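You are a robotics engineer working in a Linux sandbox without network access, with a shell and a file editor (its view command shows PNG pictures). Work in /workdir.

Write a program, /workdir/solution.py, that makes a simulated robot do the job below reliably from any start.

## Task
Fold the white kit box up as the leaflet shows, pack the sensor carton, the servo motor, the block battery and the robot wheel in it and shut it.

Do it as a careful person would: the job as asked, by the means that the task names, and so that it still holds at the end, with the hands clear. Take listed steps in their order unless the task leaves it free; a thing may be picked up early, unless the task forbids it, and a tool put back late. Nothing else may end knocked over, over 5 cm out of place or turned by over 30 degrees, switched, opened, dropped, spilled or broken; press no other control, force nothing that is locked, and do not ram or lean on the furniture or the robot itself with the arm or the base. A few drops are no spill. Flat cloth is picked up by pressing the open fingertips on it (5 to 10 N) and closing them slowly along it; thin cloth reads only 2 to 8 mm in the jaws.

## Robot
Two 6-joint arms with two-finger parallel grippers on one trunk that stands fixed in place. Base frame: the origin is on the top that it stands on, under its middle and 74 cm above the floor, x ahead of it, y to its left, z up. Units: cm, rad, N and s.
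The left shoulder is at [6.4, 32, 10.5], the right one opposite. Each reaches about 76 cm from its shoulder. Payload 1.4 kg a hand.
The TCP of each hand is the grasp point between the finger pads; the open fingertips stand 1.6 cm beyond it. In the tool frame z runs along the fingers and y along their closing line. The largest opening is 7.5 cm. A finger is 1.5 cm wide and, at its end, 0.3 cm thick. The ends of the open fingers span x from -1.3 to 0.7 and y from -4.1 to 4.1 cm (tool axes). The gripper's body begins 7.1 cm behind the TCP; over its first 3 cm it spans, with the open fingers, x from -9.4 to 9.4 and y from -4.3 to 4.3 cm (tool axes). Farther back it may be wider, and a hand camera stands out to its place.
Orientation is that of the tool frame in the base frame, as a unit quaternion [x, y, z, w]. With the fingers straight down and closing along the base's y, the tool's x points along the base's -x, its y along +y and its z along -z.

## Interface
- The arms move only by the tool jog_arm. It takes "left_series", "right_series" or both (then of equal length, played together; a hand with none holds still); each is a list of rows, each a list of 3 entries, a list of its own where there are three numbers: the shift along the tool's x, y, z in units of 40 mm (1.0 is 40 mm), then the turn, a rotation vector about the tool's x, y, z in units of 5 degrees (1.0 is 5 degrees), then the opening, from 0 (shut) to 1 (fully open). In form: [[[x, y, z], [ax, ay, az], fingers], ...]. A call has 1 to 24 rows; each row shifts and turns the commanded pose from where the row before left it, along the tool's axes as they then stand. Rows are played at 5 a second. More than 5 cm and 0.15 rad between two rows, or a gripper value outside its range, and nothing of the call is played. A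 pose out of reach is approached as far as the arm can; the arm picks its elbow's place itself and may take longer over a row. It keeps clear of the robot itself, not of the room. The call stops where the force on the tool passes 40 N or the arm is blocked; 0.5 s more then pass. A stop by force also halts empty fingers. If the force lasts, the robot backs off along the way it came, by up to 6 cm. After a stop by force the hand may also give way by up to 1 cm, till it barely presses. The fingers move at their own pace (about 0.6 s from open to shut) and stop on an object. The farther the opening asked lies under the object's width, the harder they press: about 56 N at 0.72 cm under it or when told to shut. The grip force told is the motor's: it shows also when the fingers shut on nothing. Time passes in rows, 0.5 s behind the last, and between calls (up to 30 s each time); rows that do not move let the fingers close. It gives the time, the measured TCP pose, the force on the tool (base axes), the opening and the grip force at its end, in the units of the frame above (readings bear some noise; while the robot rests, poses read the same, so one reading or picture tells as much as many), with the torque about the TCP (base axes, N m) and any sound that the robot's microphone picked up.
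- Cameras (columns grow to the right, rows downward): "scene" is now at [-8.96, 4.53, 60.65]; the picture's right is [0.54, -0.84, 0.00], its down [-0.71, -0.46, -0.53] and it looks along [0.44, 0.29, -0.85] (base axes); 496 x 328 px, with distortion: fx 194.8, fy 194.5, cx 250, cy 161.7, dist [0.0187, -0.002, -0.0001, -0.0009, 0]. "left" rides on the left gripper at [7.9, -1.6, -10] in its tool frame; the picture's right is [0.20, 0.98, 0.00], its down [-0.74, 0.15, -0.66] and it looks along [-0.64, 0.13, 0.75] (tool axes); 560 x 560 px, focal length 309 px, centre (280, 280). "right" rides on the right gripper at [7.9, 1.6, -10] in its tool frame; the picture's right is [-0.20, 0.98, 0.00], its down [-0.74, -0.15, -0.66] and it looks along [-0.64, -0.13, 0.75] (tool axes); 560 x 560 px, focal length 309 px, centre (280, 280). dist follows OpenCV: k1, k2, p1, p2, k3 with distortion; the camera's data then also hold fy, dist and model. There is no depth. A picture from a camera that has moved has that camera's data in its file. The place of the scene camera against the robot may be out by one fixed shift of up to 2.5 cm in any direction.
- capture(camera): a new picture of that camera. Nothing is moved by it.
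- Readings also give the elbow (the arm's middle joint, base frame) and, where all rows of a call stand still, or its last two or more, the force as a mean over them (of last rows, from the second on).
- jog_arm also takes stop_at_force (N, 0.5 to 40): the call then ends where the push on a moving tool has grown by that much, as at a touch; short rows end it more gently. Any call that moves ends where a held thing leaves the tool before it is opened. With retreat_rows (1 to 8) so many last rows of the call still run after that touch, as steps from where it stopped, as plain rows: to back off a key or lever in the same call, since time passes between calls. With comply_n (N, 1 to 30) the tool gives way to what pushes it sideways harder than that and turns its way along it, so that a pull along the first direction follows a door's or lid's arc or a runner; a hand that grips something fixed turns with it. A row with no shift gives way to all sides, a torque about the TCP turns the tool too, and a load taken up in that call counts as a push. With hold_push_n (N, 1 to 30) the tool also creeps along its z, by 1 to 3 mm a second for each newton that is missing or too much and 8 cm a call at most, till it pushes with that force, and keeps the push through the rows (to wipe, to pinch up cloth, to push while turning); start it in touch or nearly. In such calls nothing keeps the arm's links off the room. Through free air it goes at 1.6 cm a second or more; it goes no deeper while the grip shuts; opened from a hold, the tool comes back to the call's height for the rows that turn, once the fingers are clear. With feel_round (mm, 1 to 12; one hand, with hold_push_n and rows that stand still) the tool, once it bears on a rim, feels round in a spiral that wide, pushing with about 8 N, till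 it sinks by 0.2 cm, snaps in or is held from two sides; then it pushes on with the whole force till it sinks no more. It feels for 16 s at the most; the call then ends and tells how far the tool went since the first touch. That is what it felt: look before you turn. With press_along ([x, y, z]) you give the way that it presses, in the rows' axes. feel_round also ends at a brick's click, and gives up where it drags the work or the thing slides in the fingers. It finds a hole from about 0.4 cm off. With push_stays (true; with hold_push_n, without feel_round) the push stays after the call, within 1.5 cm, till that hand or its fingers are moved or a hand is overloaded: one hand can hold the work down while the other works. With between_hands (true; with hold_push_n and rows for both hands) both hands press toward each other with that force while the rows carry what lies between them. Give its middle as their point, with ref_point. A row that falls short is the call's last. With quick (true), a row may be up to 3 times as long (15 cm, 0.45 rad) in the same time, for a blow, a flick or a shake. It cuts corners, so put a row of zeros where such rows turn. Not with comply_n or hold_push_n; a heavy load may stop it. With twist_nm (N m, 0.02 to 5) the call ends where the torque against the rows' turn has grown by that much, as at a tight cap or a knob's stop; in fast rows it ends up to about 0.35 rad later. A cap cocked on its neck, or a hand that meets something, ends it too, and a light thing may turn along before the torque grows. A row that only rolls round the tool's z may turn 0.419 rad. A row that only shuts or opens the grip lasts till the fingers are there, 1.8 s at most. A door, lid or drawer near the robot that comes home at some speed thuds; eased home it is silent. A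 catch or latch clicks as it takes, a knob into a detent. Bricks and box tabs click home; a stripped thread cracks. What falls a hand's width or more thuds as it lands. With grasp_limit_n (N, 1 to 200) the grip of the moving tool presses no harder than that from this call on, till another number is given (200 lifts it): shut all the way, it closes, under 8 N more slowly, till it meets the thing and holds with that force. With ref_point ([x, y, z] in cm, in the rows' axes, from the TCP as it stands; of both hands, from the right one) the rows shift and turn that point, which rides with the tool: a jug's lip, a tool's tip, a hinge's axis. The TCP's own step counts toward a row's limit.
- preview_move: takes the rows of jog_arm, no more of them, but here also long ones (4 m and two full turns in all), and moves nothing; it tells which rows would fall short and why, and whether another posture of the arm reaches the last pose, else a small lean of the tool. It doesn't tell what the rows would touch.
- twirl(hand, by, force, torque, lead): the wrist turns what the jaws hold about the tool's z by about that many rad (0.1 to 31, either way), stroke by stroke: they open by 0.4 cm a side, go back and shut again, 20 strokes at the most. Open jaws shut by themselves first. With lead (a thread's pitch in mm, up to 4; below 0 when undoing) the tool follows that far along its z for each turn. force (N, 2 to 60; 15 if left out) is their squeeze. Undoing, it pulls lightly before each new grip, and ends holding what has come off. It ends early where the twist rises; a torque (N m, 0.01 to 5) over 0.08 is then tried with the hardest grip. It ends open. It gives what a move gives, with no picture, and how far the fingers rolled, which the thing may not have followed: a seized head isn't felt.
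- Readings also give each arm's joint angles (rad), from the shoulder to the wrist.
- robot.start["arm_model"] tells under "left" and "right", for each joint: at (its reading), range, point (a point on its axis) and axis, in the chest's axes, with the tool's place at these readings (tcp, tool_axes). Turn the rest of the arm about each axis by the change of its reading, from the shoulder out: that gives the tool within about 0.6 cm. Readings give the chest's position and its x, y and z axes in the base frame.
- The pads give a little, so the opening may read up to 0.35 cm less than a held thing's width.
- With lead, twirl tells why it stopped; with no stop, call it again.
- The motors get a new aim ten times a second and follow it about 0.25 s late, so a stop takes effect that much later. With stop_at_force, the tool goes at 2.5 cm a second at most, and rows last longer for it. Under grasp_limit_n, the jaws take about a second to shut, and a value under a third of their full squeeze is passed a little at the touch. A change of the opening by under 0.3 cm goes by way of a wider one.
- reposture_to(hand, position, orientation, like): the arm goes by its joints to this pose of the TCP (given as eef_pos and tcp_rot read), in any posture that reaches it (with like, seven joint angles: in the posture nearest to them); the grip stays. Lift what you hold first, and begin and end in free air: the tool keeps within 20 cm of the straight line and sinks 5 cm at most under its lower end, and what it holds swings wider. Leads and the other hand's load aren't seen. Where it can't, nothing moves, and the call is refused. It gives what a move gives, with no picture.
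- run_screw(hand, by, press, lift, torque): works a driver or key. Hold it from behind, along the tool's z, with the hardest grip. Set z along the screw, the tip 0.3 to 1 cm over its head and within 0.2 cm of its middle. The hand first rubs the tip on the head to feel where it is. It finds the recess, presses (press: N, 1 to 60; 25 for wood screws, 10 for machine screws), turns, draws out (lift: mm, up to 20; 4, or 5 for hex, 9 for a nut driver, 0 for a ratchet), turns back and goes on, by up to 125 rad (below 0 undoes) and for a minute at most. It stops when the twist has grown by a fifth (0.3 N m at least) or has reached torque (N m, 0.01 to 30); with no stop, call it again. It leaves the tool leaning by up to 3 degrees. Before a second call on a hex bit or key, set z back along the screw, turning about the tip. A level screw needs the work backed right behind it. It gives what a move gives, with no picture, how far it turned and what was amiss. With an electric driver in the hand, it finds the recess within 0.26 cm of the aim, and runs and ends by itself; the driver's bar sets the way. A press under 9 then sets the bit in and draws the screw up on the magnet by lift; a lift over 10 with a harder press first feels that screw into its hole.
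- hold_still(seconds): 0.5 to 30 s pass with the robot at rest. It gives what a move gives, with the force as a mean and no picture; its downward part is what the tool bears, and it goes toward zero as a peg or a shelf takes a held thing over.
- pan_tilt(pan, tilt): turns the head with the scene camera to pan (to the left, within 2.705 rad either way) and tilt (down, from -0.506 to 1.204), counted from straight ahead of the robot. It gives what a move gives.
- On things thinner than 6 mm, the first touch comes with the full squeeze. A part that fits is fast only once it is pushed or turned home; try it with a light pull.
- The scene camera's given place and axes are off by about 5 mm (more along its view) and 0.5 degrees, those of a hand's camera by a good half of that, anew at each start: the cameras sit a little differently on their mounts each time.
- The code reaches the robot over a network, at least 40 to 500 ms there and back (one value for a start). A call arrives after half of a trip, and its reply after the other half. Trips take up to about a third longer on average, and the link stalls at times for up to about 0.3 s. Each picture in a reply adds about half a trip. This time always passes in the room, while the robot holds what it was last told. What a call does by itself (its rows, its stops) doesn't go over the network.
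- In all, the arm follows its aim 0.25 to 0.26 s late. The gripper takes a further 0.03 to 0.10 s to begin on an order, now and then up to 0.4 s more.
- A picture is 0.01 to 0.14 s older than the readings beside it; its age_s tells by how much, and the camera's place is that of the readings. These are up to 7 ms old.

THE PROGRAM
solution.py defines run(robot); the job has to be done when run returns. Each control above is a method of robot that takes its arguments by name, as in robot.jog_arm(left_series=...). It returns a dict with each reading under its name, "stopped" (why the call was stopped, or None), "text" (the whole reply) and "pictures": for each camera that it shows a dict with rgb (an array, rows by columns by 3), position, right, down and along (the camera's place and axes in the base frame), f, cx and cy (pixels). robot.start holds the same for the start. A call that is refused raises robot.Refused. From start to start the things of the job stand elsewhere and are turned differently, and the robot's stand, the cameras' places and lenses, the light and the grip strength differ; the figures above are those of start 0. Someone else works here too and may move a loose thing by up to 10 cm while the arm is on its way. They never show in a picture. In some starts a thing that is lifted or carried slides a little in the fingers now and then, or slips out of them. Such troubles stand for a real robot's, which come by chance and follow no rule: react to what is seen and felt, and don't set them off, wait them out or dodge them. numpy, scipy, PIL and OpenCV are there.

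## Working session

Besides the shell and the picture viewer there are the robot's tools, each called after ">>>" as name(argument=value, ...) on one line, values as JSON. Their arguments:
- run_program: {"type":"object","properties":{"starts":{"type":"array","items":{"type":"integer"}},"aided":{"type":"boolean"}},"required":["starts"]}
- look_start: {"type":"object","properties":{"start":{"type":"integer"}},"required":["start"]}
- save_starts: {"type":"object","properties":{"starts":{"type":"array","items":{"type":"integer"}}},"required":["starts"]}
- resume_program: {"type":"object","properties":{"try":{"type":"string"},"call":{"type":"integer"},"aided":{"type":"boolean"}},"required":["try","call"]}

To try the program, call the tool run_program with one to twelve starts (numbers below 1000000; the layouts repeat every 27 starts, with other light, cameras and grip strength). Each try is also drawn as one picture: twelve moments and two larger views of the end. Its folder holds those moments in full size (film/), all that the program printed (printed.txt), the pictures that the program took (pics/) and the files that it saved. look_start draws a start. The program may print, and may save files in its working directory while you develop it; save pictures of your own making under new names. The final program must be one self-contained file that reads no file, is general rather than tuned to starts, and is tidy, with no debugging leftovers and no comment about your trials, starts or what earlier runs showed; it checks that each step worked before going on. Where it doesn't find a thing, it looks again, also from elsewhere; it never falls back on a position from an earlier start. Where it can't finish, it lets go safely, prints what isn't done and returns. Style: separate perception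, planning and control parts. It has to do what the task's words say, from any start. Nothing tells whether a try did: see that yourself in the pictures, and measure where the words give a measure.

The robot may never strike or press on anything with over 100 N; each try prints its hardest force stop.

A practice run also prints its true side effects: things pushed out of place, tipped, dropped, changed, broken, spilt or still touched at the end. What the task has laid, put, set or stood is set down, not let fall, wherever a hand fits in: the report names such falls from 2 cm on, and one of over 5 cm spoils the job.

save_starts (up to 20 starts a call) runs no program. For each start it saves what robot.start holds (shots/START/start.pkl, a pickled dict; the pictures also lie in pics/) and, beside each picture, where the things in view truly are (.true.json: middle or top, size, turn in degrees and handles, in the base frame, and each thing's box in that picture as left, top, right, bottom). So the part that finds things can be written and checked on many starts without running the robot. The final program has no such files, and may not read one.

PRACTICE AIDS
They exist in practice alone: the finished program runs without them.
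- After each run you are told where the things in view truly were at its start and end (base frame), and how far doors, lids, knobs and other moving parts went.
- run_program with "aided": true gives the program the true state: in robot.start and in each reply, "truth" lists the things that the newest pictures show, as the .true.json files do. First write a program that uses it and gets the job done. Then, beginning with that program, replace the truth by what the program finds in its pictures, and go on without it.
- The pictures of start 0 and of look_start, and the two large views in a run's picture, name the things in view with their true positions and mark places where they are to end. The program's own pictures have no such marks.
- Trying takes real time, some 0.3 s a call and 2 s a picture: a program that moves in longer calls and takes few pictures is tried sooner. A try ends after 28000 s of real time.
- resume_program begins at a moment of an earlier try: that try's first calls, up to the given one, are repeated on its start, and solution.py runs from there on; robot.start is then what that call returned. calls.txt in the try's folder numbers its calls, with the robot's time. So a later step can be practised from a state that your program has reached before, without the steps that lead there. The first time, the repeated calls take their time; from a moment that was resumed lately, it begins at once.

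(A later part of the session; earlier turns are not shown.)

```bash
cd /workdir; python3 - <<'E'
import sys; sys.path.insert(0,'tools')
from ed import *
sub('dev/harness.py',"    STEP = 0\n","""    def truth_fix(self, force=False):
        o = self.E.origin; r = self.robot.pan_tilt(pan=float(np.arctan2(o[1], o[0] + 9)), tilt=1.05)
        if 'scene' not in r.get('pictures', {}): self.robot.capture(camera='scene')
        b = self.things().get('white kit box')
        if b:
            pose = np.array([*b['centre'][:2], np.radians(b['yaw'] - 90)]); d = pose - self.E.x[36:]; d[2] = (d[2] + np.pi) % (2 * np.pi) - np.pi
            if force or np.hypot(*d[:2]) > 1.2 or abs(d[2]) > .07: print('  truth fix', d); self.E.place_box(pose, .5, .02)
        self.E.angles.update(self.true_angles())
    STEP = 0
""")
E
cat > exp/p2.py <<'E'
def main(d):
    import sys; sys.stdout=open('out.txt','w',1)
    import traceback
    def guard(f,*a):
        try: f(*a); return True
        except Exception as e:
            print('STOP',repr(e)[:150],[(f.name,f.lineno) for f in traceback.extract_tb(e.__traceback__)][-4:]); return False
    def scan(pans):
        for pan in pans:
            r=d.robot.pan_tilt(pan=pan,tilt=1.05)
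            if 'scene' not in r.get('pictures',{}): d.robot.capture(camera='scene')
    d.room.table_edges=np.array([[-1,0,41.]]); d.holding={}
    for h in HANDS:
        p,R=forward(h,PARKED); d.arms.reading=d.robot.reposture_to(hand=h,position=p.tolist(),orientation=Rotation.from_matrix(R).as_quat().tolist())
        print(d.arms.reading['stopped'],d.arms.joints(h)); d.arms.aim[h]=d.arms.goal[h]=PARKED.copy(); d.arms.lead[h]=np.zeros(6)
    d.E.angles.update({k:0. for k in LID_PARTS}); d.E.angles.update({k:88. for k in FRONT_EARS+BACK_EARS+WALLS}); d.E.angles.update({'front wall':42,'wall top':4,'inner wall':79})
    d.truth_fix(True); d.E.angle_spread={k:2. for k in HINGES}; d.survey('right'); d.survey('left')
    att=d.attempt
    def attempt(*a): att(*a); d.truth_fix()
    d.attempt=attempt
    S=list(STAGES)
    for i in range(3,len(S)):
        if not guard(d.fold_stage,S[i:]): return
        d.mark('stage%d'%i)
    for h in HANDS: d.park(h)
    scan((.6,))
    d.parts={n:_truth_part(d,n) for n in PARTS}
    for n in list(d.parts):
        for _ in range(3):
            if n in d.parts: print('== pack',n); guard(d.attempt,d.pack,n)
        d.survey(d.choice[1]); t=d.things().get(n)
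        if t: print('   in box', ((np.array(t['centre'])-d.E.origin)@d.E.heading).round(2), t['yaw']-np.degrees(d.E.x[38]), t.get('tilt'))
    d.mark('packed'); d.STEP=4
    for k in range(5):
        if not LidShut.due(d.angles,'lid',0): break
        task=LidShut(d.angles,'lid'); print('== shut',k); d.STEP=0; guard(d.attempt,d.make_room,[task]); d.STEP=4
        guard(d.attempt,d.perform,LidShut(d.angles,'lid'))
        for h in HANDS: guard(d.park,h)
        d.arms.wait(5); d.truth_fix(); d.note('after')
    d.arms.wait(20); d.truth_fix(); d.note('end'); guard(d.survey,'left')
E
./mk.sh exp/p2.py && python3 tools/resume.py 041_start5 stage6
```

```text
try 041_start5 call 714
```

>>> resume_program(try="041_start5", call=714, aided=true)

```text
start 5: the program ran to its end; ended at 2928 s after 665 calls; force stops 0; side effects: none; picture: runs/043_start5/film.png
truly, at the start (base frame, cm): white kit box middle [24.1, -11.9, 0.2], turned 81.0 degrees; sensor carton middle [30.7, 17.1, 1.3], turned -19.0 degrees; white kit box inside top [23.9, -11.8, 0.3], turned 81.0 degrees; servo motor middle [27.2, 9.1, 1.4], turned -28.0 degrees; block battery middle [19.1, 12.5, 1.3], turned -17.0 degrees; robot wheel middle [22.5, 20.4, 1.3], turned -23.0 degrees; white kit box left front ear middle [31.6, -23.7, 0.2], turned to -0.0 degrees (shut 90.0, open 0.0); white kit box inner wall middle [38.3, -14.1, 0.2], turned to -0.0 degrees (shut 90.0, open 0.0); white kit box wall top middle [35.6, -13.7, 0.2], turned to -0.0 degrees (shut 90.0, open 0.0); white kit box front wall middle [33.0, -13.3, 0.2], turned to -0.0 degrees (shut 90.0, open 0.0); white kit box left side middle [22.4, -22.2, 0.2], turned to -0.0 degrees (shut 90.0, open 0.0);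 kit tray middle [24.9, 14.8, 0.6], turned -23.0 degrees; white kit box right front ear middle [34.8, -2.9, 0.2], turned to -0.0 degrees (shut 90.0, open 0.0); white kit box left back ear middle [13.6, -20.8, 0.2], turned to 0.0 degrees (shut 90.0, open 0.0); white kit box back wall middle [15.2, -10.5, 0.2], turned to -0.0 degrees (shut 90.0, open 0.0); white kit box right side middle [25.7, -1.5, 0.2], turned to -0.0 degrees (shut 90.0, open 0.0)
truly, at the end (base frame, cm): white kit box middle [18.5, -10.8, 0.2], turned -45.0 degrees; sensor carton middle [15.7, -9.6, 1.2], turned -45.0 degrees; white kit box inside top [18.6, -10.7, 0.3], turned -45.0 degrees; servo motor middle [18.4, -6.7, 1.3], turned -45.0 degrees; block battery middle [19.8, -14.4, 1.2], turned -45.0 degrees; robot wheel middle [22.3, -11.8, 1.2], turned 75.0 degrees; white kit box lid flap middle [24.4, -4.8, 15.7], turned to 103.5 degrees (shut 90.0, open 0.0); white kit box lid middle [25.5, -3.7, 9.9], turned to 37.1 degrees (shut 90.0, open 0.0); white kit box right lid wing middle [29.5, -10.0, 10.3], turned to 103.0 degrees (shut 90.0, open 0.0); white kit box left lid wing middle [19.1, 0.3, 10.3], turned to 103.2 degrees (shut 90.0, open 0.0); white kit box inner wall middle [13.4, -15.9, 4.9], turned to 75.4 degrees (shut 90.0, open 0.0); white kit box right back ear middle [27.0, -10.2, 2.6], turned to 88.9 degrees (shut 90.0, open 0.0); white kit box left back ear middle [18.9, -2.3, 2.6], turned to 89.7 degrees (shut 90.0, open 0.0); white kit box wall top middle [11.8, -17.6, 4.2], turned to 43.3 degrees (shut 90.0, open 0.0); white kit box right side middle [24.4, -16.6, 2.5], turned to 86.7 degrees (shut 90.0, open 0.0); white kit box left side middle [12.6, -5.0, 2.5], turned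 to 86.9 degrees (shut 90.0, open 0.0)
truly, parts that move: white kit box left front ear turns from 90 (shut) to 0 (open) degrees: -0 at the start, -0 to 130.6 on the way, 87.8 at the end; white kit box inner wall turns from 90 (shut) to 0 (open) degrees: -0 at the start, -0 to 136.6 on the way, 75.4 at the end; white kit box wall top turns from 90 (shut) to 0 (open) degrees: -0 at the start, -16.6 to 85.1 on the way, 43.3 at the end; white kit box front wall turns from 90 (shut) to 0 (open) degrees: -0 at the start, -0.1 to 90.7 on the way, 51.8 at the end; white kit box left side turns from 90 (shut) to 0 (open) degrees: -0 at the start, -0 to 92.3 on the way, 86.9 at the end; white kit box right front ear turns from 90 (shut) to 0 (open) degrees: -0 at the start, -0 to 104.9 on the way, 89.1 at the end; white kit box left back ear turns from 90 (shut) to 0 (open) degrees: 0 at the start, 0 to 90.3 on the way, 89.7 at the end; white kit box back wall turns from 90 (shut) to 0 (open) degrees: -0 at the start, -0.8 to 90.6 on the way, 58.9 at the end
```

```bash
cd /workdir; python3 tools/brief.py 043_start5 0 2500| cut -c1-260; grep -n "== pack" -A500 runs/043_start5/out.txt | cut -d- -f2- | cut -c1-200 | head -120
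```

```text
Square side- t1545 be+=88 S-=80 fe-=89 be-=88 IW=79 S+=84 fe+=89 FW=42 WT=4: [1.3 r S- 1 0] |le S-=81
move side+ t1566: <goal [ 30.   -12.   110.01] 2.1 32 t1566> [1.3 r S- 1 0] |sl  [29.9, -12.4, 0.2] -161.0 t0
Square side+ t1596: [1.3 r S+ 1 0] |le S+=85
FrontRoll front wall t1618: [1.8 l 1 0 28 0] |be BW=4 S-=92 fe-=122 IW=124 FW=88 WT=-16 |sh  w3.10 |le BW=1 S-=81 IW=79 FW=52 WT=2
FrontRoll front wall t1648: [1.7 l 1 0 28 0] |be S-=92 fe-=122 IW=117 FW=90 WT=-8 |sh IW=118 fe+=92 WT=-10 w2.83 |le S-=81 fe-=89 IW=79 fe+=89 WT=4
FrontRoll front wall t1673: [1.7 l 1 0 20 0] |be fe-=87 IW=137 fe+=86 FW=6 WT=23 |sh IW=131 FW=-0 WT=13 w0.42 |le IW=80 WT=4
FrontRoll front wall t1695: LOOKFAIL [1.4 l 1 2 28 15] |be fe-=96 IW=107 S+=90 fe+=102 FW=55 WT=6 |sh fe-=98 FW=57 w4.66 |le fe-=89 IW=80 S+=85 fe+=89 FW=26
FrontRoll front wall t1739: [1.6 l 1 0 28 0] |be BW=9 S-=92 fe-=130 IW=121 S+=88 fe+=102 FW=78 WT=-9 |sh S+=86 fe+=95 FW=80 WT=-11 w3.61 |le BW=0 S-=81 fe-=89 IW=80 fe+=89 FW=36
FrontRoll front wall t1777: [1.6 l 1 0 20 0] |be S-=89 IW=129 S+=89 FW=89 WT=21 |sh IW=126 FW=91 WT=48 w0.97 |ea IW=118 WT=61 |ea IW=116 WT=64 |ro IW=110 WT=71 w0.89 <! heard click, click> |ea IW=98 WT=82 |ea IW=96 WT=84 LOOKFAIL |le 
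move wing+ t1868: <goal [ 16.   -22.   220.02] 4.4 2 t1868> [0.9 r S- -1 -15] |sl S-=91 [18.2, -20.4, 0.2] -51.0 t0 [0.9 r S- -1 -15] LOOKFAIL |sl  [18.6, -20.5, 0.2] -48.0 t0
EdgeLift wing- t1921: [1.5 r 1 0 0] |li W-=44 |le W-=17
Overbend wing- t1949: [2.6 l 0 28 0] |be W-=172 |le W-=103
EdgeLift flap t1994: [1.0 l 1 -5 3.5] |li  |le 
move wing+ t2024: <goal [ 30.   -28.   290.02] 4.3 1 t2024> [0.9 r S+ -1 -15] |sl S+=92 WT=83 [30.9, -29.5, 0.2] 20.0 t0 [1.5 r FW 1 0] |sl WT=80 [29.8, -28.8, 0.2] 20.0 t0
EdgeLift wing+ t2073: [1.0 l 1 -5 1.6] |li W+=45 |le W+=21
Overbend wing+ t2104: [2.1 l 90 18 -15] |be W+=172 |le W+=103
EdgeLift flap t2157: [1.4 r 1 0 3.5] |li  |le 
EdgeLift flap t2189: [1.3 r 1 0 3.5] |li  |le 
EdgeLift flap t2214: [1.2 r 1 0 3.5] |li  |le 
EdgeLift flap t2239: [1.1 r 1 0 3.5] |li  |le 
EdgeLift flap t2263: [1.1 r 1 -5 0] |li FL=45 |le FL=18
Overbend flap t2287: [2.6 l 180 28 0] |be  |le FL=39
Overbend flap t2331: [2.6 l 180 18 0] |be FL=172 |le FL=103
move back wall t2366: <goal [26.   -6.   70.01] 1.7 8 t2366> [1.5 r FW 1 0] |sl IW=103 WT=76 [28.2, -6.6, 0.2] 160.0 t0 LOOKFAIL [1.5 l FW -1 0] LOOKFAIL |sl IW=105 WT=74 [26.0, -6.2, 0.2] 159.0 t0
LidLift back wall t2430: [1.3 r -1 -25 -55] |be LID=-2 |le BW=15
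move back wall t2460: <goal [30.   -6.   90.01] 0.9 10 t2460> [1.5 l FW -1 0] |sl IW=106 WT=72 [29.7, -6.1, 0.2] 179.0 t0
LidSwing back wall t2494:
179:== pack sensor carton
ready   t2556 [0.7 l 90 -15 90]  box [29.7, -6.1, 0.2] 179.0 t0
taken   t2558 [24.7 -1.   0.8] F[-1. -0. -3.] w5.26 
down    t2571 [ 2.2 -2.8  0.7] F[-1. -0. -5.] w5.26  box [29.7, -6.1, 0.1] 179.0 t0
   in box [ 1.62 -2.84  1.2 ] 88.84353728764063 0
184:== pack servo motor
ready   t2588 [0.5 l 90 -15 90]  box [29.7, -6.1, 0.2] 179.0 t0
taken   t2591 [17.   2.7  0.8] F[-0. -1. -3.] w5.32 
down    t2604 [-2.7 -3.1  0.8] F[-0. -0. -4.] w5.32  box [29.7, -6.1, 0.1] 179.0 t0
   in box [-3.17 -2.84  1.3 ] 88.93497653182304 0
189:== pack block battery
ready   t2620 [1.3 l 90 0 90]  box [29.7, -6.1, 0.2] 179.0 t0
taken   t2623 [21.3  9.8  0.9] F[-1. -0. -6.] w4.56 
down    t2633 [2.5 3.4 1. ] F[-0. -1. -6.] w4.56  box [29.7, -6.1, 0.1] 179.0 t0
   in box [2.53 3.45 1.2 ] 88.98793004194947 0
194:== pack robot wheel
ready   t2656 [1.1 l 90 0 210]  box [29.7, -6.1, 0.2] 179.0 t0
taken   t2659 [28.5  7.2  0.9] F[-2. -0. -6.] w4.54 
down    t2670 [-2.2  3.4  0.8] F[-1.  0. -6.] w4.54  box [29.7, -6.1, 0.1] 179.0 t0
   in box [-2.48  3.44  1.2 ] -149.99944583454953 0
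== shut 0
goal [ 20.   -10.   220.02] 0.9 10 t2677  box [29.7, -6.1, 0.2] 179.0 t0
ready   t2697 [1.5 r FW -1 0]  box [29.7, -6.1, 0.1] 179.0 t0
gripped t2699 [6.  0.9 2. ] F[0. 1. 4.] w0.84  box [29.8, -6.5, 0.2] 179.0 t1
  look r True (183, 258) BW43~1(40) FW86~1(90)
slid    t2712 [ 4.1  3.7 13.5] F[ 8. -2. 12.] w0.01 BW=40 LID=-1 WT=71 box [20.7, -8.9, 0.2] -51.0 t0
ready   t2726 [1.5 r FW 1 0]  box [20.7, -8.9, 0.1] -51.0 t0
gripped t2727 [ 6.  -0.4  1.9] F[ 1. -0.  9.] w1.15 IW=108 box [21.1, -8.6, 0.2] -51.0 t0
  look r True (188, 304) IW108~1(86) FW87~1(90) WT71~1(54)
slid    t2733 [-3.7  1.8 13.3] F[ 3.  4. 10.] w0.02 IW=86 S+=88 WT=54 box [19.9, -9.8, 0.2] -50.0 t0
  look l False (145, 258) fe-90~1(85) IW86~1(74) S+88~1(92) FW90~1(54) WT54~1(44)
ready   t2753 [1.4 l 0 -4 42 -18] hold [4.2  8.15] lean 43 fe-=85 IW=74 S+=92 FW=53 WT=44 box [19.8, -9.3, 0.2] -51.0 t0
step    t2755 [-14.9  -6.    9.9] F[ 2.  1. -1.] w0.00 LID=1
step    t2756 [-12.1  -5.6  11.8] F[ 2.  2. -2.] w0.00 
step    t2758 [-8.8 -4.8 12.4] F[ 2.  2. -3.] w0.00 LID=4 box [19.8, -9.3, 0.2] -50.0 t0
step    t2760 [-5.8 -3.8 12.5] F[ 2.  1. -1.] w0.00 LID=9
step    t2761 [-4.  -3.4 12.4] F[ 3.  1. -2.] w0.00 LID=21 be+=90
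step    t2763 [-1.6 -3.8 12.1] F[ 2.  1. -2.] w0.00 LID=32 box [19.1, -9.3, 0.2] -46.0 t0
step    t2764 [ 0.  -3.6 10.1] F[ 1.  1. -5.] w0.00 LID=50 S-=87
bent    t2771 [ 0.  -3.6 10. ] F[ 1.  1. -5.] w0.00 
alone   t2776 [ 0.1 -3.6 10. ] F[ 1.  1. -5.] w0.00 BW=90
lowered t2779 [ 2.5 -2.9  7.5] F[  5.   4. -16.] w0.00 LID=70 S-=90 fe-=88 IW=78 box [18.8, -10.4, 0.2] -46.0 t0
pressed t2780 [ 2.5 -3.   7.3] F[  6.   5. -24.] w0.00 IW=80 box [18.8, -10.4, 0.1] -46.0 t0
  look l False (36, 102) BW90~3(59) LID88~8(41)
left    t2784 [-5.1 -6.2 15.6] F[-1. -0.  2.] w0.00 BW=59 LID=41 S-=87 IW=76 box [18.5, -10.8, 0.2] -45.0 t0
  truth fix [-1.69 -1.09  0.06]
after   t2794 LID=37 S+=87 FW=52
== shut 1
goal None 0.0 59 t2794 
STOP Failed('there is no place on the table where the hands reach it') [('guard', 2179), ('attempt', 2193), ('attempt', 1962), ('make_room', 1843)]
STOP Failed('the hands do not reach it') [('attempt', 1962), ('perform', 1957), ('shut_lid', 1942), ('begin', 1786)]
after   t2822 
== shut 2
goal None 0.0 59 t2822 
STOP Failed('there is no place on the table where the hands reach it') [('guard', 2179), ('attempt', 2193), ('attempt', 1962), ('make_room', 1843)]
STOP Failed('the hands do not reach it') [('attempt', 1962), ('perform', 1957), ('shut_lid', 1942), ('begin', 1786)]
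after   t2849 
== shut 3
goal None 0.0 59 t2849 
STOP Failed('there is no place on the table where the hands reach it') [('guard', 2179), ('attempt', 2193), ('attempt', 1962), ('make_room', 1843)]
STOP Failed('the hands do not reach it') [('attempt', 1962), ('perform', 1957), ('shut_lid', 1942), ('begin', 1786)]
after   t2875 
== shut 4
goal None 0.0 59 t2875 
STOP Failed('there is no place on the table where the hands reach it') [('guard', 2179), ('attempt', 2193), ('attempt', 1962), ('make_room', 1843)]
STOP Failed('the hands do not reach it') [('attempt', 1962), ('perform', 1957), ('shut_lid', 1942), ('begin', 1786)]
after   t2901 
end     t2923 
  look l True (201, 264) BW54~1(59) LID34~1(37)
```

View /workdir/runs/043_start5/film.png

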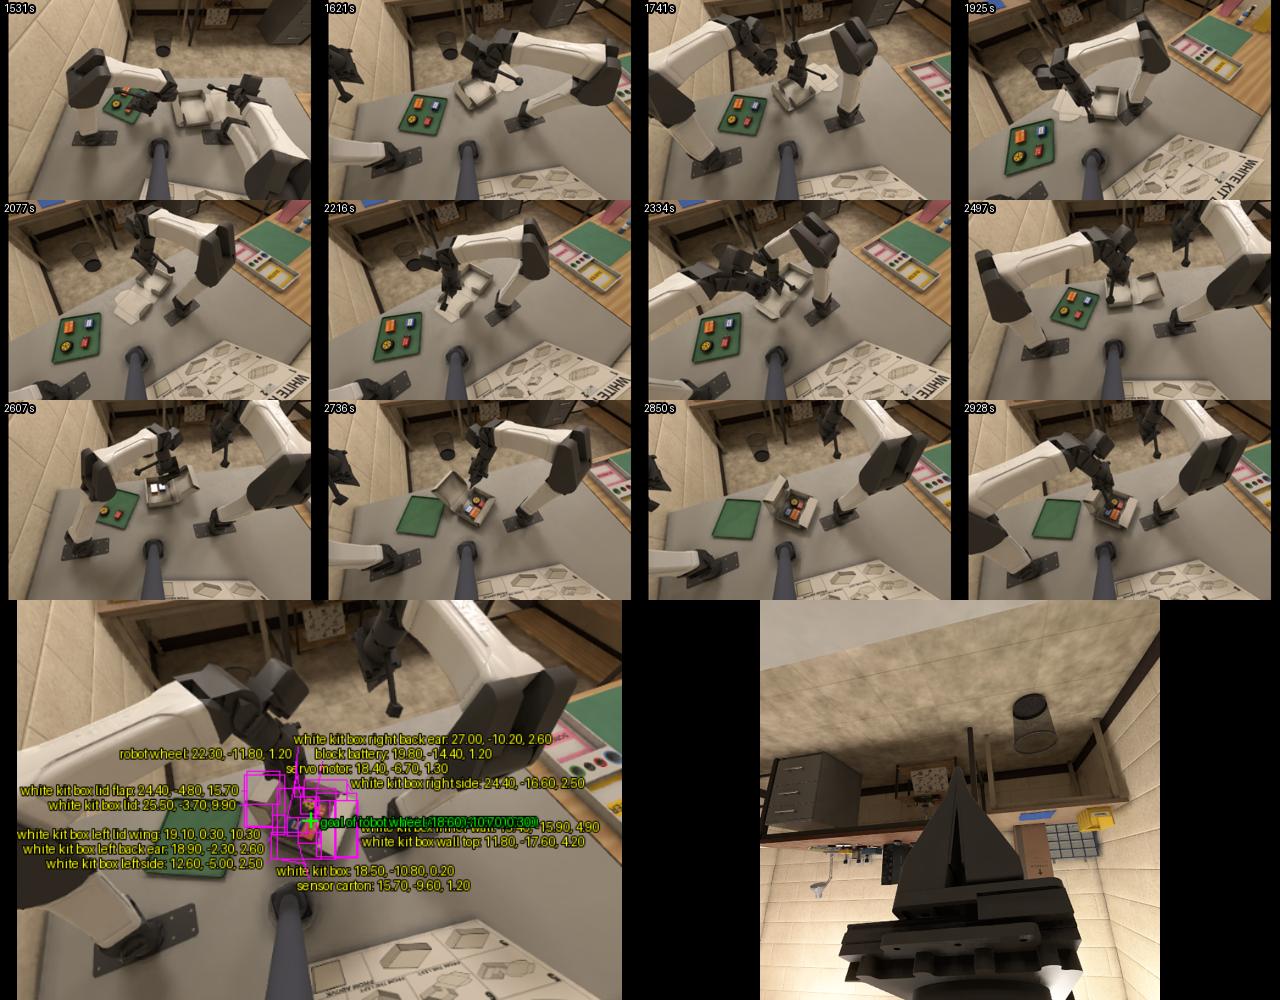

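```bash
cd /workdir; cat exp/r1.py; grep -n "EdgeLift flap" -A5 runs/043_start5/out.txt | grep "touch\|lifted\|ready" | cut -c1-170; grep -n "EdgeLift ('wing" -A5 runs/043_start5/out.txt | grep "touch\|lifted\|ready" | cut -c1-170
```

```text
SIM=dict(catch=False,box=(26,-6,168),angles={'right side':88,'left side':88,'right front ear':90,'left front ear':90,'right back ear':88,'left back ear':88,'wall top':5,'inner wall':15})
def main(d):
    for h in HANDS: d.park(h)
    if ARG: FrontRoll.OVER_AND_DOWN=[(*r[:3],o,f,r[5]) for r,o,f in zip(FrontRoll.OVER_AND_DOWN,ARG[0]+[3.2,2.2],ARG[1]+[-.5,0])]
    t=FrontRoll(d.angles,'front wall'); n=d.note; d.note=lambda *a:0; hand,(arc,shut)=d.begin(t); d.follow(hand,arc); d.follow(hand,shut*2,200); n(str(d.choice),hand)
89-ready   t2008 [1.0 l 1 -5 3.5] 
90-touch   t2014 [-23.9  -3.9  -0.4] F[  3.  -0. -25.] w6.88 [-27.3  -3.8  -0.5] [-20.4  -4.   -0.2] g17  box [18.8, -20.4, 0.2] -49.0 t0
91-lifted  t2018 [-22.6  -4.    0.9] F[  3.  -0. -20.] w4.88 [-24.8  -4.    1.9] [-20.3  -3.9  -0.1] g0 
114-ready   t2174 [1.4 r 1 0 3.5]  box [30.5, -28.2, 0.2] 20.0 t0
115-touch   t2181 [-24.4  -3.4  -0.3] F[  4.   0. -22.] w5.17 [-27.   -3.5  -0.4] [-21.8  -3.4  -0.3] g10  box [30.5, -28.3, 0.2] 20.0 t0
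116-lifted  t2185 [-23.8  -3.3   1. ] F[  8.   0. -17.] w4.85 [-26.   -3.3   2.1] [-21.6  -3.2  -0.1] g0 
119-ready   t2198 [1.3 r 1 0 3.5] 
120-touch   t2204 [-24.3  -3.2  -0.3] F[  4.   0. -22.] w5.25 [-27.   -3.3  -0.4] [-21.7  -3.2  -0.3] g6  box [30.8, -28.8, 0.2] 20.0 t0
121-lifted  t2209 [-23.8  -3.1   1. ] F[  7.   0. -17.] w4.96 [-26.   -3.1   2.2] [-21.6  -3.   -0.1] g0 
124-ready   t2224 [1.2 r 1 0 3.5] 
125-touch   t2230 [-24.4  -3.1  -0.4] F[  4.   0. -23.] w5.16 [-27.   -3.2  -0.4] [-21.8  -3.1  -0.3] g10  box [30.9, -29.1, 0.2] 20.0 t0
126-lifted  t2234 [-23.7  -3.    0.8] F[  8.   0. -18.] w4.79 [-25.9  -3.    1.9] [-21.6  -3.   -0.3] g0 
129-ready   t2248 [1.1 r 1 0 3.5]  box [31.0, -29.2, 0.2] 20.0 t0
130-touch   t2255 [-24.4  -3.2  -0.3] F[  4.   0. -21.] w5.13 [-27.   -3.2  -0.4] [-21.8  -3.1  -0.3] g9  box [31.1, -29.4, 0.2] 20.0 t0
131-lifted  t2259 [-23.8  -3.    1. ] F[  8.   0. -15.] w4.80 [-26.   -3.    2.1] [-21.7  -3.   -0.1] g0 
134-ready   t2272 [1.1 r 1 -5 0] 
135-touch   t2278 [-23.9   0.3  -0.4] F[  3.  -0. -22.] w6.37 [-27.1   0.3  -0.6] [-20.7   0.3  -0.3] g18  box [31.1, -29.4, 0.2] 20.0 t0
136-lifted  t2282 [-23.6   0.5   0.9] F[  7.  -1. -17.] w5.11 [-25.9   0.4   2.1] [-21.4   0.5  -0.2] g8 FL=45 box [31.2, -29.5, 0.2] 20.0 t0
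77-ready   t1932 [1.5 r 1 0 0] 
78-touch   t1939 [-18.9  -8.1  -0.2] F[  0.   3. -24.] w6.25 [-18.9 -11.2  -0.3] [-18.9  -5.   -0. ] g18  box [18.6, -20.4, 0.2] -48.0 t0
79-lifted  t1943 [-19.1  -7.6   1.2] F[ -0.   5. -19.] w5.21 [-19.1 -10.    2.3] [-19.1  -5.2   0.1] g7 W-=44 box [18.6, -20.5, 0.2] -49.0 t0
103-ready   t2087 [1.0 l 1 -5 1.6] 
104-touch   t2094 [-20.7   7.8  -0.3] F[ -0.  -3. -24.] w6.82 [-20.6  11.2  -0.4] [-20.7   4.4  -0.1] g16  box [29.9, -28.8, 0.2] 19.0 t0
105-lifted  t2098 [-20.6   7.5   1.1] F[ -0.  -4. -21.] w5.13 [-20.7   9.8   2.2] [-20.5   5.2  -0. ] g5 W+=45 box [29.8, -28.8, 0.2] 20.0 t0
```

```bash
cd /workdir; python3 - <<'E'
import sys; sys.path.insert(0,'tools')
from ed import *
p='src/c_shapes.py'
sub(p,"""    EFFORTS = (25, 20), (27, 22), (26, 17), (28, 25)  # the press and the squeeze, try after try
    press = EFFORTS[0][0]
    touching, least_worth = 0, 0
""","""    EFFORTS = (25, 20, 0.012), (27, 22, 0.03), (26, 17, 0.012), (28, 25, 0.03)  # press, squeeze and dip of the outer finger, try after try
    press, squeeze, dip = EFFORTS[0]
    touching, least_worth, retry_cost = 0, 0, 0.3
""")
sub(p,"flat - 0.012, stop","flat - self.dip, stop")
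sub(p,"hold_clears, slack, dwell, sequel = tuple(PANELS), 0.0, 0, None","hold_clears, slack, dwell, sequel, retry_cost = tuple(PANELS), 0.0, 0, None, 0.1")
sub(p,"0.2 * (name != 'front wall')","1.2 * (name == 'front wall')")
sub(p,"""        way = [grip.seen_from(np.array([u, v, 0.2]), turn(Z, yaw)) for u, v, yaw in self.poses]
        ready, down = grip.but(opening=4.0), way[-1].shifted(-0.2 * Z)""","""        lift = -0.1 if name == 'front wall' else 0.2  # a pull on the front wall would draw its tabs
        way = [grip.seen_from(np.array([u, v, lift]), turn(Z, yaw)) for u, v, yaw in self.poses]
        ready, down = grip.but(opening=4.0), way[-1].shifted(-max(lift, 0) * Z)""")
sub(p,"""    Once the front wall stands, one finger pushes the inner wall over and down while the other comes to back the front wall.
""","""    Once the front wall stands, one finger pushes the inner wall over and down while the other comes to back the front wall.
    An inner wall that has been bent before is too limp to raise the front wall by; then the backing finger raises that.
""")
sub(p,"""        self.still = {**angles, **dict.fromkeys(FRONT_PARTS, 0)}
""","""        self.still, self.limp = {**angles, **dict.fromkeys(FRONT_PARTS, 0)}, angles['wall top'] + angles['inner wall'] > 50
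""")
sub(p,"give = min((wall - self.angles['front wall']) / 2, 8)","give = min((wall - self.angles['front wall']) / 2, 8 * (not self.limp))")
sub(p,"""        self.states, self.near = [self.raised(wall) for wall in np.linspace(angles['front wall'], 90, 5)], np.array([-4, 0, 0])
""","")
sub(p,"""angles['wall top'] + angles['inner wall'] > 50
""","""angles['wall top'] + angles['inner wall'] > 50
        self.states, self.near = [self.raised(wall) for wall in np.linspace(angles['front wall'], 90, 5)], np.array([-4, 0, 0])
""")
cut(p,"        def at(wall, **how):\n            return push_on('inner wall'","class FrontLatch",'''        def at(wall, **how):
            if self.limp:
                return push_on('front wall', self.raised(wall), (11.35, v), -X, 0.7, axes(1), opening=FULL_OPENING, finger=-finger, **how)
            return push_on('inner wall', self.raised(wall), (16.4, v), -X, np.interp(wall, (10, 50), (1.3, 2)), axes(1),
                           opening=np.interp(wall, (20, 60), (0, 4.4)), finger=finger, **how)

        finger, start, end = -int(np.sign(axes(1)[0, 1])), self.angles['front wall'], 90 if self.limp else 84
        up = [at(wall, force=np.interp(wall - start, (0, 8, 70), (1.5, 4, 3)) + self.limp * (wall - start) / 10)
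              for wall in np.linspace(start, end, int(abs(end - start) / 5) + 2)]
        over = [Stop((u, v, z), axes(share), opening, fingertip(finger, opening), (along, 0, down))
                for u, z, share, opening, along, down in self.OVER_AND_DOWN if self.limp or u < max(up[-1].place[0], 4.75)]
        if self.limp:
            up += [up[-1].but(opening=opening, point=up[-1].point + finger * (FULL_OPENING - opening) / 2 * Y) for opening in np.linspace(7, 3.8, 9)]
            over = [stop.but(force=stop.force - 3 * X) for stop in over[3:]]
        ready = at(start, gap=2.2)
        return [[from_above(ready, 7 + 2 * self.limp), ready], [at(start, gap=1.1)] + up + through(up[-1:] + over, 0.6),
                [FrontLatch.pinch(blades, v, across)] * 3]


''')
p='src/e_job.py'
sub(p,"task.press, squeeze = task.EFFORTS","task.press, task.squeeze, task.dip = task.EFFORTS")
sub(p,"firm[-1:], squeeze)","firm[-1:], task.squeeze)")
sub(p,"self.planner.distrust(task, hand, option, 0.1)","self.planner.distrust(task, hand, option, task.retry_cost)")
E
cat > exp/r2.py <<'E'
SIM=dict(catch=False,box=(26,-6,168),angles={'right side':84,'left side':84,'right front ear':90,'left front ear':90,'right back ear':88,'left back ear':88,'wall top':5,'inner wall':15})
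def main(d):
    for h in HANDS: d.park(h)
    for k in range(3):
        t=FrontRoll(d.angles,'front wall'); hand,(arc,shut)=d.begin(t); print(t.limp,len(arc))
        d.STEP=5*(k>0); d.follow(hand,arc[:len(arc)-(ARG or 0)*(k==0)]); d.note('bent',hand)
        if not(ARG and k==0): d.follow(hand,shut*2,200); d.note('shut',hand)
        free=d.here(hand).but(opening=7.5); d.STEP=0; d.end(hand,[free]*3+between(free,from_above(free,8),2),{})
E
time python3 mim/go.py exp/r2.py "arg=8" 2>&1 | cut -c1-200 | tail -50
```

```text
--- {} 8
ready   t14 [0.7 l -1 0 28 0] hold [-4.  0.] lean 30 WT=5 IW=15 S+=84 fe+=90 be+=88 S-=84 fe-=90 be-=88
False 34
bent    t20 [5.9 0.8 5.3] F[-4. -1. -7.] w3.70 FW=81 WT=16 IW=73
left    t23 [11.7 -1.2  6.7] F[ 2. -3. 15.] w0.79 FW=49 WT=-0 IW=5 box [0.  0.  0.3] [1. 2. 0.]
ready   t26 [0.6 l -1 0 28 0] hold [-4.  0.] lean 30 FW=37 WT=5 IW=34
False 25
step    t27 [11.1  1.   6.5] F[-2.  0.  1.] w4.39 FW=55 WT=8 IW=41
step    t29 [8.4 1.  6.8] F[-3. -0. -2.] w4.39 FW=68 WT=10 IW=52
step    t30 [7.  0.3 6.7] F[-7. -1. -9.] w4.20 FW=56 WT=12 IW=62
step    t32 [9.1 0.3 2.5] F[-10.   1. -11.] w3.69 FW=9 WT=15 IW=125 S+=87 S-=87
step    t34 [9.3 0.3 2.4] F[-6.  1. -6.] w2.26 FW=13 WT=11 IW=123
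bent    t34 [9.3 0.3 2.4] F[-6.  1. -6.] w2.26 
shut    t35 [11.1  0.4  3. ] F[-8.  1. -5.] w0.23 FW=6 WT=7 IW=88 box [-0.5  0.  -0. ] [0. 0. 0.]
left    t38 [ 8.5  6.9 11.7] F[-0. -1. -1.] w-0.12 FW=39 IW=67
ready   t56 [-0.1 l -1 0 28 15] hold [-4.  0.] lean 30 
True 30
step    t57 [5.2 0.9 5.2] F[-4.  0.  1.] w7.53 FW=63
step    t59 [4.3 0.8 5.6] F[-7. -0.  1.] w7.54 FW=78
step    t61 [3.9 0.7 5.4] F[-8. -1.  1.] w6.65 FW=90
step    t62 [5.4 0.7 4.8] F[-10.  -1.   1.] w4.85 FW=77 WT=2 IW=89
step    t64 [6.6 0.7 3.5] F[ -8.  -2. -13.] w4.16 FW=60 WT=6 IW=115 S+=90 fe+=92 S-=90 fe-=92
step    t65 [5.2 0.6 3.2] F[-2. -2. -9.] w4.03 FW=83 WT=2 IW=119 S+=92 fe+=101 S-=92 fe-=101
bent    t65 [5.2 0.6 3.2] F[-2. -2. -9.] w4.03 
shut    t67 [5.  0.6 3.1] F[ 2. -2. -4.] w3.95 FW=86 IW=121
left    t71 [ 3.9  3.5 14.8] F[-1.  0. -0.] w-0.12 FW=42 WT=6 IW=66 fe+=92 fe-=92
real	0m24.577s
user	0m23.326s
sys	0m0.273s
```

```bash
cd /workdir; python3 - <<'E'
import sys; sys.path.insert(0,'tools')
from ed import *
p='src/c_shapes.py'
cut(p,"    options = [(abs(v) / 3 + (across / 35) ** 2","    # The leading fingertip","")
sub(p,"""        self.states, self.near = [self.raised(wall) for wall in np.linspace(angles['front wall'], 90, 5)], np.array([-4, 0, 0])
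""","""        self.states, self.near = [self.raised(wall) for wall in np.linspace(angles['front wall'], 90, 5)], np.array([-4, 0, 0])
        self.options = [(abs(v) / 3 + (across / 35) ** 2 + cost, (blades, v, out, across)) for blades in (1, -1) for v in (-2, 0, 2)
                        for out, cost in (((40, 0), (33, 0.3)) if self.limp else ((28, 0), (20, 0.2))) for across in (-30, -15, 0, 15, 30)]
""")
E
cat > exp/r2.py <<'E'
SIM=dict(catch=False,box=(26,-6,168),angles={'right side':84,'left side':84,'right front ear':90,'left front ear':90,'right back ear':88,'left back ear':88,'wall top':5,'inner wall':15})
def main(d):
    for h in HANDS: d.park(h)
    for k in range(3):
        t=FrontRoll(d.angles,'front wall'); hand,(arc,shut)=d.begin(t); print(t.limp,len(arc))
        d.STEP=5*(k>0); d.follow(hand,arc[:len(arc)-(ARG or 0)*(k==0)]); d.note('bent',hand)
        if not(ARG and k==0): d.follow(hand,shut*2,200); d.note('shut',hand)
        free=d.here(hand).but(opening=7.5); d.STEP=0; d.end(hand,[free]*3+between(free,from_above(free,8),2),{}); d.park(hand); d.look(hand)
E
time python3 mim/go.py exp/r2.py "arg=4" 2>&1 | cut -c1-200 | tail -50
```

```text
--- {} 4
ready   t14 [0.7 l -1 0 28 0] hold [-4.  0.] lean 30 WT=5 IW=15 S+=84 fe+=90 be+=88 S-=84 fe-=90 be-=88
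False 34
bent    t21 [5.6 0.7 3.3] F[ -2.  -1. -10.] w3.84 FW=76 WT=15 IW=109 S+=90 S-=90
left    t24 [ 9.9  6.1 10.9] F[0. 0. 1.] w-0.12 FW=38 WT=6 IW=54
ready   t31 [1.7 l -1 0 40 0] hold [-4.  0.] lean 30 
True 33
step    t32 [5.9 0.2 6. ] F[-3.  1.  3.] w7.53 FW=61
step    t34 [4.7 0.2 6.6] F[-7.  1.  1.] w7.54 FW=79
step    t36 [4.2 0.2 6.3] F[-9. -0.  1.] w6.64 FW=90
step    t37 [5.6 0.2 5.6] F[-13.  -0.  -2.] w5.00 FW=78 WT=-2 IW=78
step    t39 [6.8 0.2 3.6] F[-12.  -0. -10.] w3.95 FW=54 WT=2 IW=120 fe+=93 fe-=93
step    t40 [5.6 0.2 3. ] F[ -5.   0. -13.] w4.08 FW=68 WT=0 IW=117 S+=92 fe+=134 S-=92 fe-=134
step    t42 [4.9 0.2 4. ] F[ -3.  -0. -14.] w4.21 FW=75 IW=113 BW=5 fe+=138 fe-=138 box [-0.1 -0.   0.6] [ 5. -1.  0.]
bent    t42 [4.9 0.2 4. ] F[ -3.  -0. -14.] w4.21  box [-0.1 -0.   0.6] [ 5. -1.  0.]
shut    t43 [4.9 0.2 4.1] F[  2.  -0. -10.] w4.27 WT=2 IW=111 box [-0.1 -0.   0.7] [ 6. -1.  0.]
left    t47 [ 5.9  5.1 12.4] F[-0. -0.  1.] w-0.12 FW=43 WT=6 IW=59 BW=0 S+=90 fe+=90 S-=90 fe-=90
ready   t54 [1.7 l -1 0 40 0] hold [-4.  0.] lean 30 
True 32
step    t56 [5.6 0.2 6.3] F[-3.  1.  3.] w7.53 FW=67
step    t57 [4.2 0.2 6.7] F[-8.  0.  0.] w7.54 FW=86
step    t59 [4.4 0.2 6.3] F[-9. -0.  0.] w6.24 FW=90
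step    t61 [5.1 0.2 5.6] F[-9. -0. -0.] w4.24 
step    t62 [5.6 0.2 2.9] F[-5.  0. -8.] w3.70 FW=79 WT=13 IW=113
step    t64 [5.4 0.2 2.1] F[-2.  0. -5.] w2.92 FW=88 IW=129
step    t65 [5.6 0.2 1.9] F[-2. -0. -3.] w2.28 FW=90 WT=15 IW=138
bent    t65 [5.6 0.2 1.9] F[-2. -0. -3.] w2.28 
shut    t67 [ 6.7 -0.1  2.1] F[-1.  0. -1.] w0.81 WT=51 IW=129 S+=88 S-=88 box [ 0.3 -0.2  0. ] [ 0. -0. -0.]
left    t71 [ 7.   1.6 14. ] F[ 0. -1. -0.] w-0.12 FW=42 WT=26 IW=73
real	0m27.351s
user	0m26.713s
sys	0m0.211s
```

```bash
cd /workdir; python3 - <<'E'
import sys; sys.path.insert(0,'tools')
from ed import *
p='src/c_shapes.py'
sub(p,"(11.35, v), -X, 0.7, axes(1)","(11.95, v), -X, 0.85, axes(1)")
sub(p,"stop.force - 3 * X","stop.force - 5 * X")
E
cat > exp/r3.py <<'E'
A0={'right side':84,'left side':84,'right front ear':90,'left front ear':90,'right back ear':88,'left back ear':88}
SIM=dict(catch=False)
def main(d):
    for h in HANDS: d.park(h)
    n=d.note; d.note=lambda *a:0; t=FrontRoll(d.angles,'front wall'); hand,(arc,shut)=d.begin(t); print(d.choice); d.shown=dict(d.true_angles())
    for i in range(0,len(arc),9): d.follow(hand,arc[i:i+9]); n('s',hand)
    d.follow(hand,shut*2,200); n('shut',hand)
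E
a(){ echo "box=$1,angles={**A0,'front wall':$2,'wall top':$3,'inner wall':$4}"; }
time python3 mim/go.py exp/r3.py "$(a '(26,-6,168)' 42 4 79)" "$(a '(28,-8,200)' 52 45 75)" "$(a '(24,3,10)' 36 4 80)" "$(a '(26,5,-30)' 50 25 73)" "$(a '(26,-6,168)' 40 5 55)" 2>&1 | cut -c1-150 | grep -v "^---"
```

```text
(np.float64(0.7478913397536038), 'left', (-1, 0, 40, 0))
s       t16 [4.4 0.3 7.4] F[-6.  0.  1.] w7.53 FW=85
s       t19 [4.8 0.3 6.6] F[-9. -0. -1.] w5.04 FW=91 fe+=96 fe-=96
s       t21 [5.3 0.3 2.3] F[-5.  0. -7.] w3.65 FW=84 WT=9 IW=123 S+=90 fe+=89 S-=90 fe-=89
s       t23 [5.6 0.3 1.7] F[-4. -0. -2.] w2.32 FW=90 WT=16 IW=138
shut    t25 [6.9 0.2 1.9] F[-1. -0.  0.] w0.85 WT=53 IW=127 box [ 0.6 -0.1  0.1] [ 1. -0. -0.]
(np.float64(0.828449109287494), 'left', (1, 2, 40, 0))
s       t18 [3.8 1.5 7.4] F[-6.  0.  1.] w7.53 FW=91 IW=71 S+=86 fe+=94 S-=86 fe-=94
s       t20 [5.1 1.5 6.3] F[-9. -1. -1.] w4.24 
s       t22 [5.1 1.5 5.5] F[-12.  -3. -20.] w3.22 fe+=98 fe-=98
s       t24 [5.5 1.5 5. ] F[ -8.  -2. -14.] w2.24 
shut    t26 [6.2 1.5 4.9] F[ -2.  -1. -11.] w0.78 WT=50 IW=123 S+=88 fe+=90 S-=88 fe-=90
(np.float64(0.6544602944846136), 'right', (1, 0, 40, 0))
s       t16 [ 5.  -0.3  7. ] F[-5. -1.  2.] w7.54 FW=76
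s       t18 [ 4.7 -0.3  6.3] F[-9. -0.  1.] w5.44 FW=91 fe+=93 fe-=93
s       t20 [ 5.4 -0.3  2.5] F[-5. -0. -7.] w3.84 FW=82 WT=9 IW=120 S+=89 fe+=89 S-=89 fe-=89
s       t22 [ 5.6 -0.3  1.7] F[-4.  0. -1.] w2.32 FW=90 WT=16 IW=138
shut    t24 [ 7.  -0.2  2. ] F[-1. -0.  0.] w0.80 WT=51 IW=128 box [0.7 0.1 0.1] [-1. -0.  0.]
(np.float64(1.2379980166060418), 'right', (-1, 0, 40, -15))
s       t17 [ 4.  -0.2  7.5] F[-9.  2. -2.] w7.53 FW=91 fe+=92 fe-=92
s       t19 [4.6 0.3 6.7] F[-8.  1. -0.] w4.63 fe+=101 fe-=101 box [-0.3  0.1 -0. ] [-0. -0.  1.]
s       t21 [4.6 0.6 6. ] F[-16.   5. -22.] w3.59 FW=93 WT=24 IW=71 S+=81 fe+=108 S-=81 fe-=108 box [-0.5  0.2 -0. ] [ 0. -0.  2.]
s       t23 [5.  0.7 5.2] F[ -7.   3. -16.] w2.28 WT=26 IW=76 S+=84 fe+=105 S-=84 fe-=105 box [-0.5  0.2 -0. ] [-0. -0.  2.]
shut    t25 [5.9 0.8 5.1] F[ -1.   3. -13.] w0.78 FW=90 WT=30 IW=128 S+=87 fe+=90 S-=87 fe-=90 box [-0.5  0.2 -0. ] [-0. -0.  2.]
(np.float64(0.7478913390632898), 'left', (-1, 0, 40, 0))
s       t16 [4.8 0.3 7.3] F[-5.  1.  2.] w7.53 FW=80
s       t19 [4.7 0.3 6.5] F[-9. -0. -0.] w5.44 FW=91 fe+=95 fe-=95
s       t21 [5.3 0.2 2.7] F[-6.  0. -8.] w3.84 FW=85 WT=14 IW=111 S+=86 fe+=89 S-=86 fe-=89
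s       t23 [5.6 0.2 1.7] F[-4. -0. -2.] w2.31 FW=90 WT=18 IW=136 S+=89 S-=89
shut    t25 [7.  0.1 2. ] F[-1.  0.  0.] w0.84 WT=53 IW=127 box [ 0.6 -0.1  0.1] [ 1. -0. -0.]
real	0m47.204s
user	0m45.627s
sys	0m0.229s
```

```bash
cd /workdir; python3 - <<'E'
import sys; sys.path.insert(0,'tools')
from ed import *
p='src/c_shapes.py'
sub(p,"                return push_on('front wall', self.raised(wall), (11.95, v), -X,","                rim = np.interp(self.angles['wall top'] + self.angles['inner wall'], (65, 100), (11.9, 10.9))\n                return push_on('front wall', self.raised(wall), (rim, v), -X,")
E
a(){ echo "box=$1,angles={**A0,'front wall':$2,'wall top':$3,'inner wall':$4}"; }
time python3 mim/go.py exp/r3.py "$(a '(26,-6,168)' 42 4 79)" "$(a '(28,-8,200)' 52 45 75)" "$(a '(24,3,10)' 52 4 74)" "$(a '(26,5,-30)' 50 25 73)" 2>&1 | cut -c1-150 | grep -v "^---"
```

```text
(np.float64(0.29964223648745136), 'left', (-1, 0, 40, 0))
s       t16 [4.5 0.3 6.6] F[-6.  1.  1.] w7.54 FW=82
s       t19 [4.8 0.3 5.8] F[-9. -0.  0.] w5.04 FW=91 fe+=92 fe-=92
s       t21 [5.3 0.3 2.2] F[-4.  0. -6.] w3.45 FW=86 WT=9 IW=126 S+=90 fe+=89 S-=90 fe-=89
s       t23 [5.6 0.3 1.7] F[-4. -0. -2.] w2.32 FW=90 WT=16 IW=138
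shut    t25 [7.  0.2 2. ] F[-1.  0. -0.] w0.85 WT=54 IW=126 box [ 0.7 -0.1  0.1] [ 1. -0. -0.]
(np.float64(0.828449109287494), 'left', (1, 2, 40, 0))
s       t18 [3.9 1.5 6.3] F[-7. -0.  1.] w7.53 FW=91 WT=41 IW=70 fe+=95 fe-=95
s       t20 [5.1 1.5 5.2] F[-9. -1. -1.] w4.24 
s       t23 [5.4 2.2 1.5] F[-2.  1.  0.] w2.90 FW=87 WT=53 IW=98 S+=90 fe+=90 S-=90 fe-=90
s       t24 [5.7 2.2 1.2] F[-3.  0.  2.] w2.25 FW=88 WT=55 IW=106
shut    t26 [8.1 2.3 2. ] F[-2. -1. -0.] w0.87 FW=91 IW=125 BW=4 box [1.8 0.1 0.4] [3. 1. 0.]
(np.float64(0.3273501134406396), 'right', (1, 0, 40, 0))
s       t15 [ 3.9 -0.4  7. ] F[-8.  0. -1.] w7.53 FW=90
s       t18 [ 5.1 -0.4  5.8] F[-8.  0. -1.] w4.23 fe+=96 fe-=96
s       t20 [ 5.3 -0.3  2. ] F[-3.  0. -5.] w3.24 WT=10 IW=129 S+=87 fe+=90 S-=87 fe-=90
s       t21 [ 5.6 -0.3  1.8] F[-4.  0. -2.] w2.33 WT=19 IW=134
shut    t23 [ 6.9 -0.2  2. ] F[-1. -0.  0.] w0.82 WT=52 IW=128 box [0.6 0.1 0.1] [-1. -0.  0.]
(np.float64(1.0719901589763092), 'right', (-1, 0, 40, 0))
s       t17 [4.  0.4 6.4] F[-7.  0. -1.] w7.53 FW=90
s       t19 [5.  0.4 5.4] F[-8. -0.  1.] w4.64 fe+=94 fe-=94
s       t22 [ 5.3 -0.1  1.9] F[-2. -1. -4.] w3.24 FW=86 WT=33 IW=110 S+=90 fe+=89 S-=90 fe-=89
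s       t23 [ 5.7 -0.1  1.4] F[-3. -1. -0.] w2.26 FW=89 WT=35 IW=123
shut    t25 [ 6.9 -0.   1.8] F[-0. -0.  1.] w0.85 FW=91 WT=51 IW=128 BW=1 box [0.6 0.  0.2] [-1.  1.  0.]
real	0m39.053s
user	0m37.876s
sys	0m0.189s
```

```bash
cd /workdir; python3 - <<'E'
import sys; sys.path.insert(0,'tools')
from ed import *
sub('tools/map.py',"return [FrontRoll(A,'front wall')]","return [FrontRoll(A,'front wall'),FrontRoll({**A,'front wall':50,'wall top':4,'inner wall':77},'front wall')]")
sub('tools/map.py',"for x in (18,24,30,36):","for x in eval(sys.argv[4]) if len(sys.argv)>4 else (18,24,30,36):")
E
python3 tools/map.py front "(-135,-110,-90,-70,-45)" "(0,6,12)" "(20,25,30)" & python3 tools/map.py front "(45,70,90,110,135)" "(0,6,12)" "(20,25,30)" > /tmp/m2; wait; cat /tmp/m2
```

```text
x=18|24|30|36; y= (0, 6, 12)
-135 .0 00 .0 | 22 23 12 | 31 33 55 | 
-110 12 22 22 | 22 22 32 | 22 44 43 | 
 -90 12 20 00 | .. 32 21 | .. 11 .. | 
 -70 54 21 0. | .. 42 31 | .. .. 43 | 
 -45 53 20 0. | 10 20 00 | .. 20 20 | 
70.31239986419678
x=18|24|30|36; y= (0, 6, 12)
  45 53 41 .. | 10 .. .. | .. .. .. | 
  70 54 .. .. | .. .. .. | .. .. .. | 
  90 12 .. .. | .. .. .. | .. .. .. | 
 110 12 .. .. | 22 .. .. | 22 .. .. | 
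 135 .0 .0 .. | 22 .2 .. | 31 11 .. | 
38.43328285217285
```

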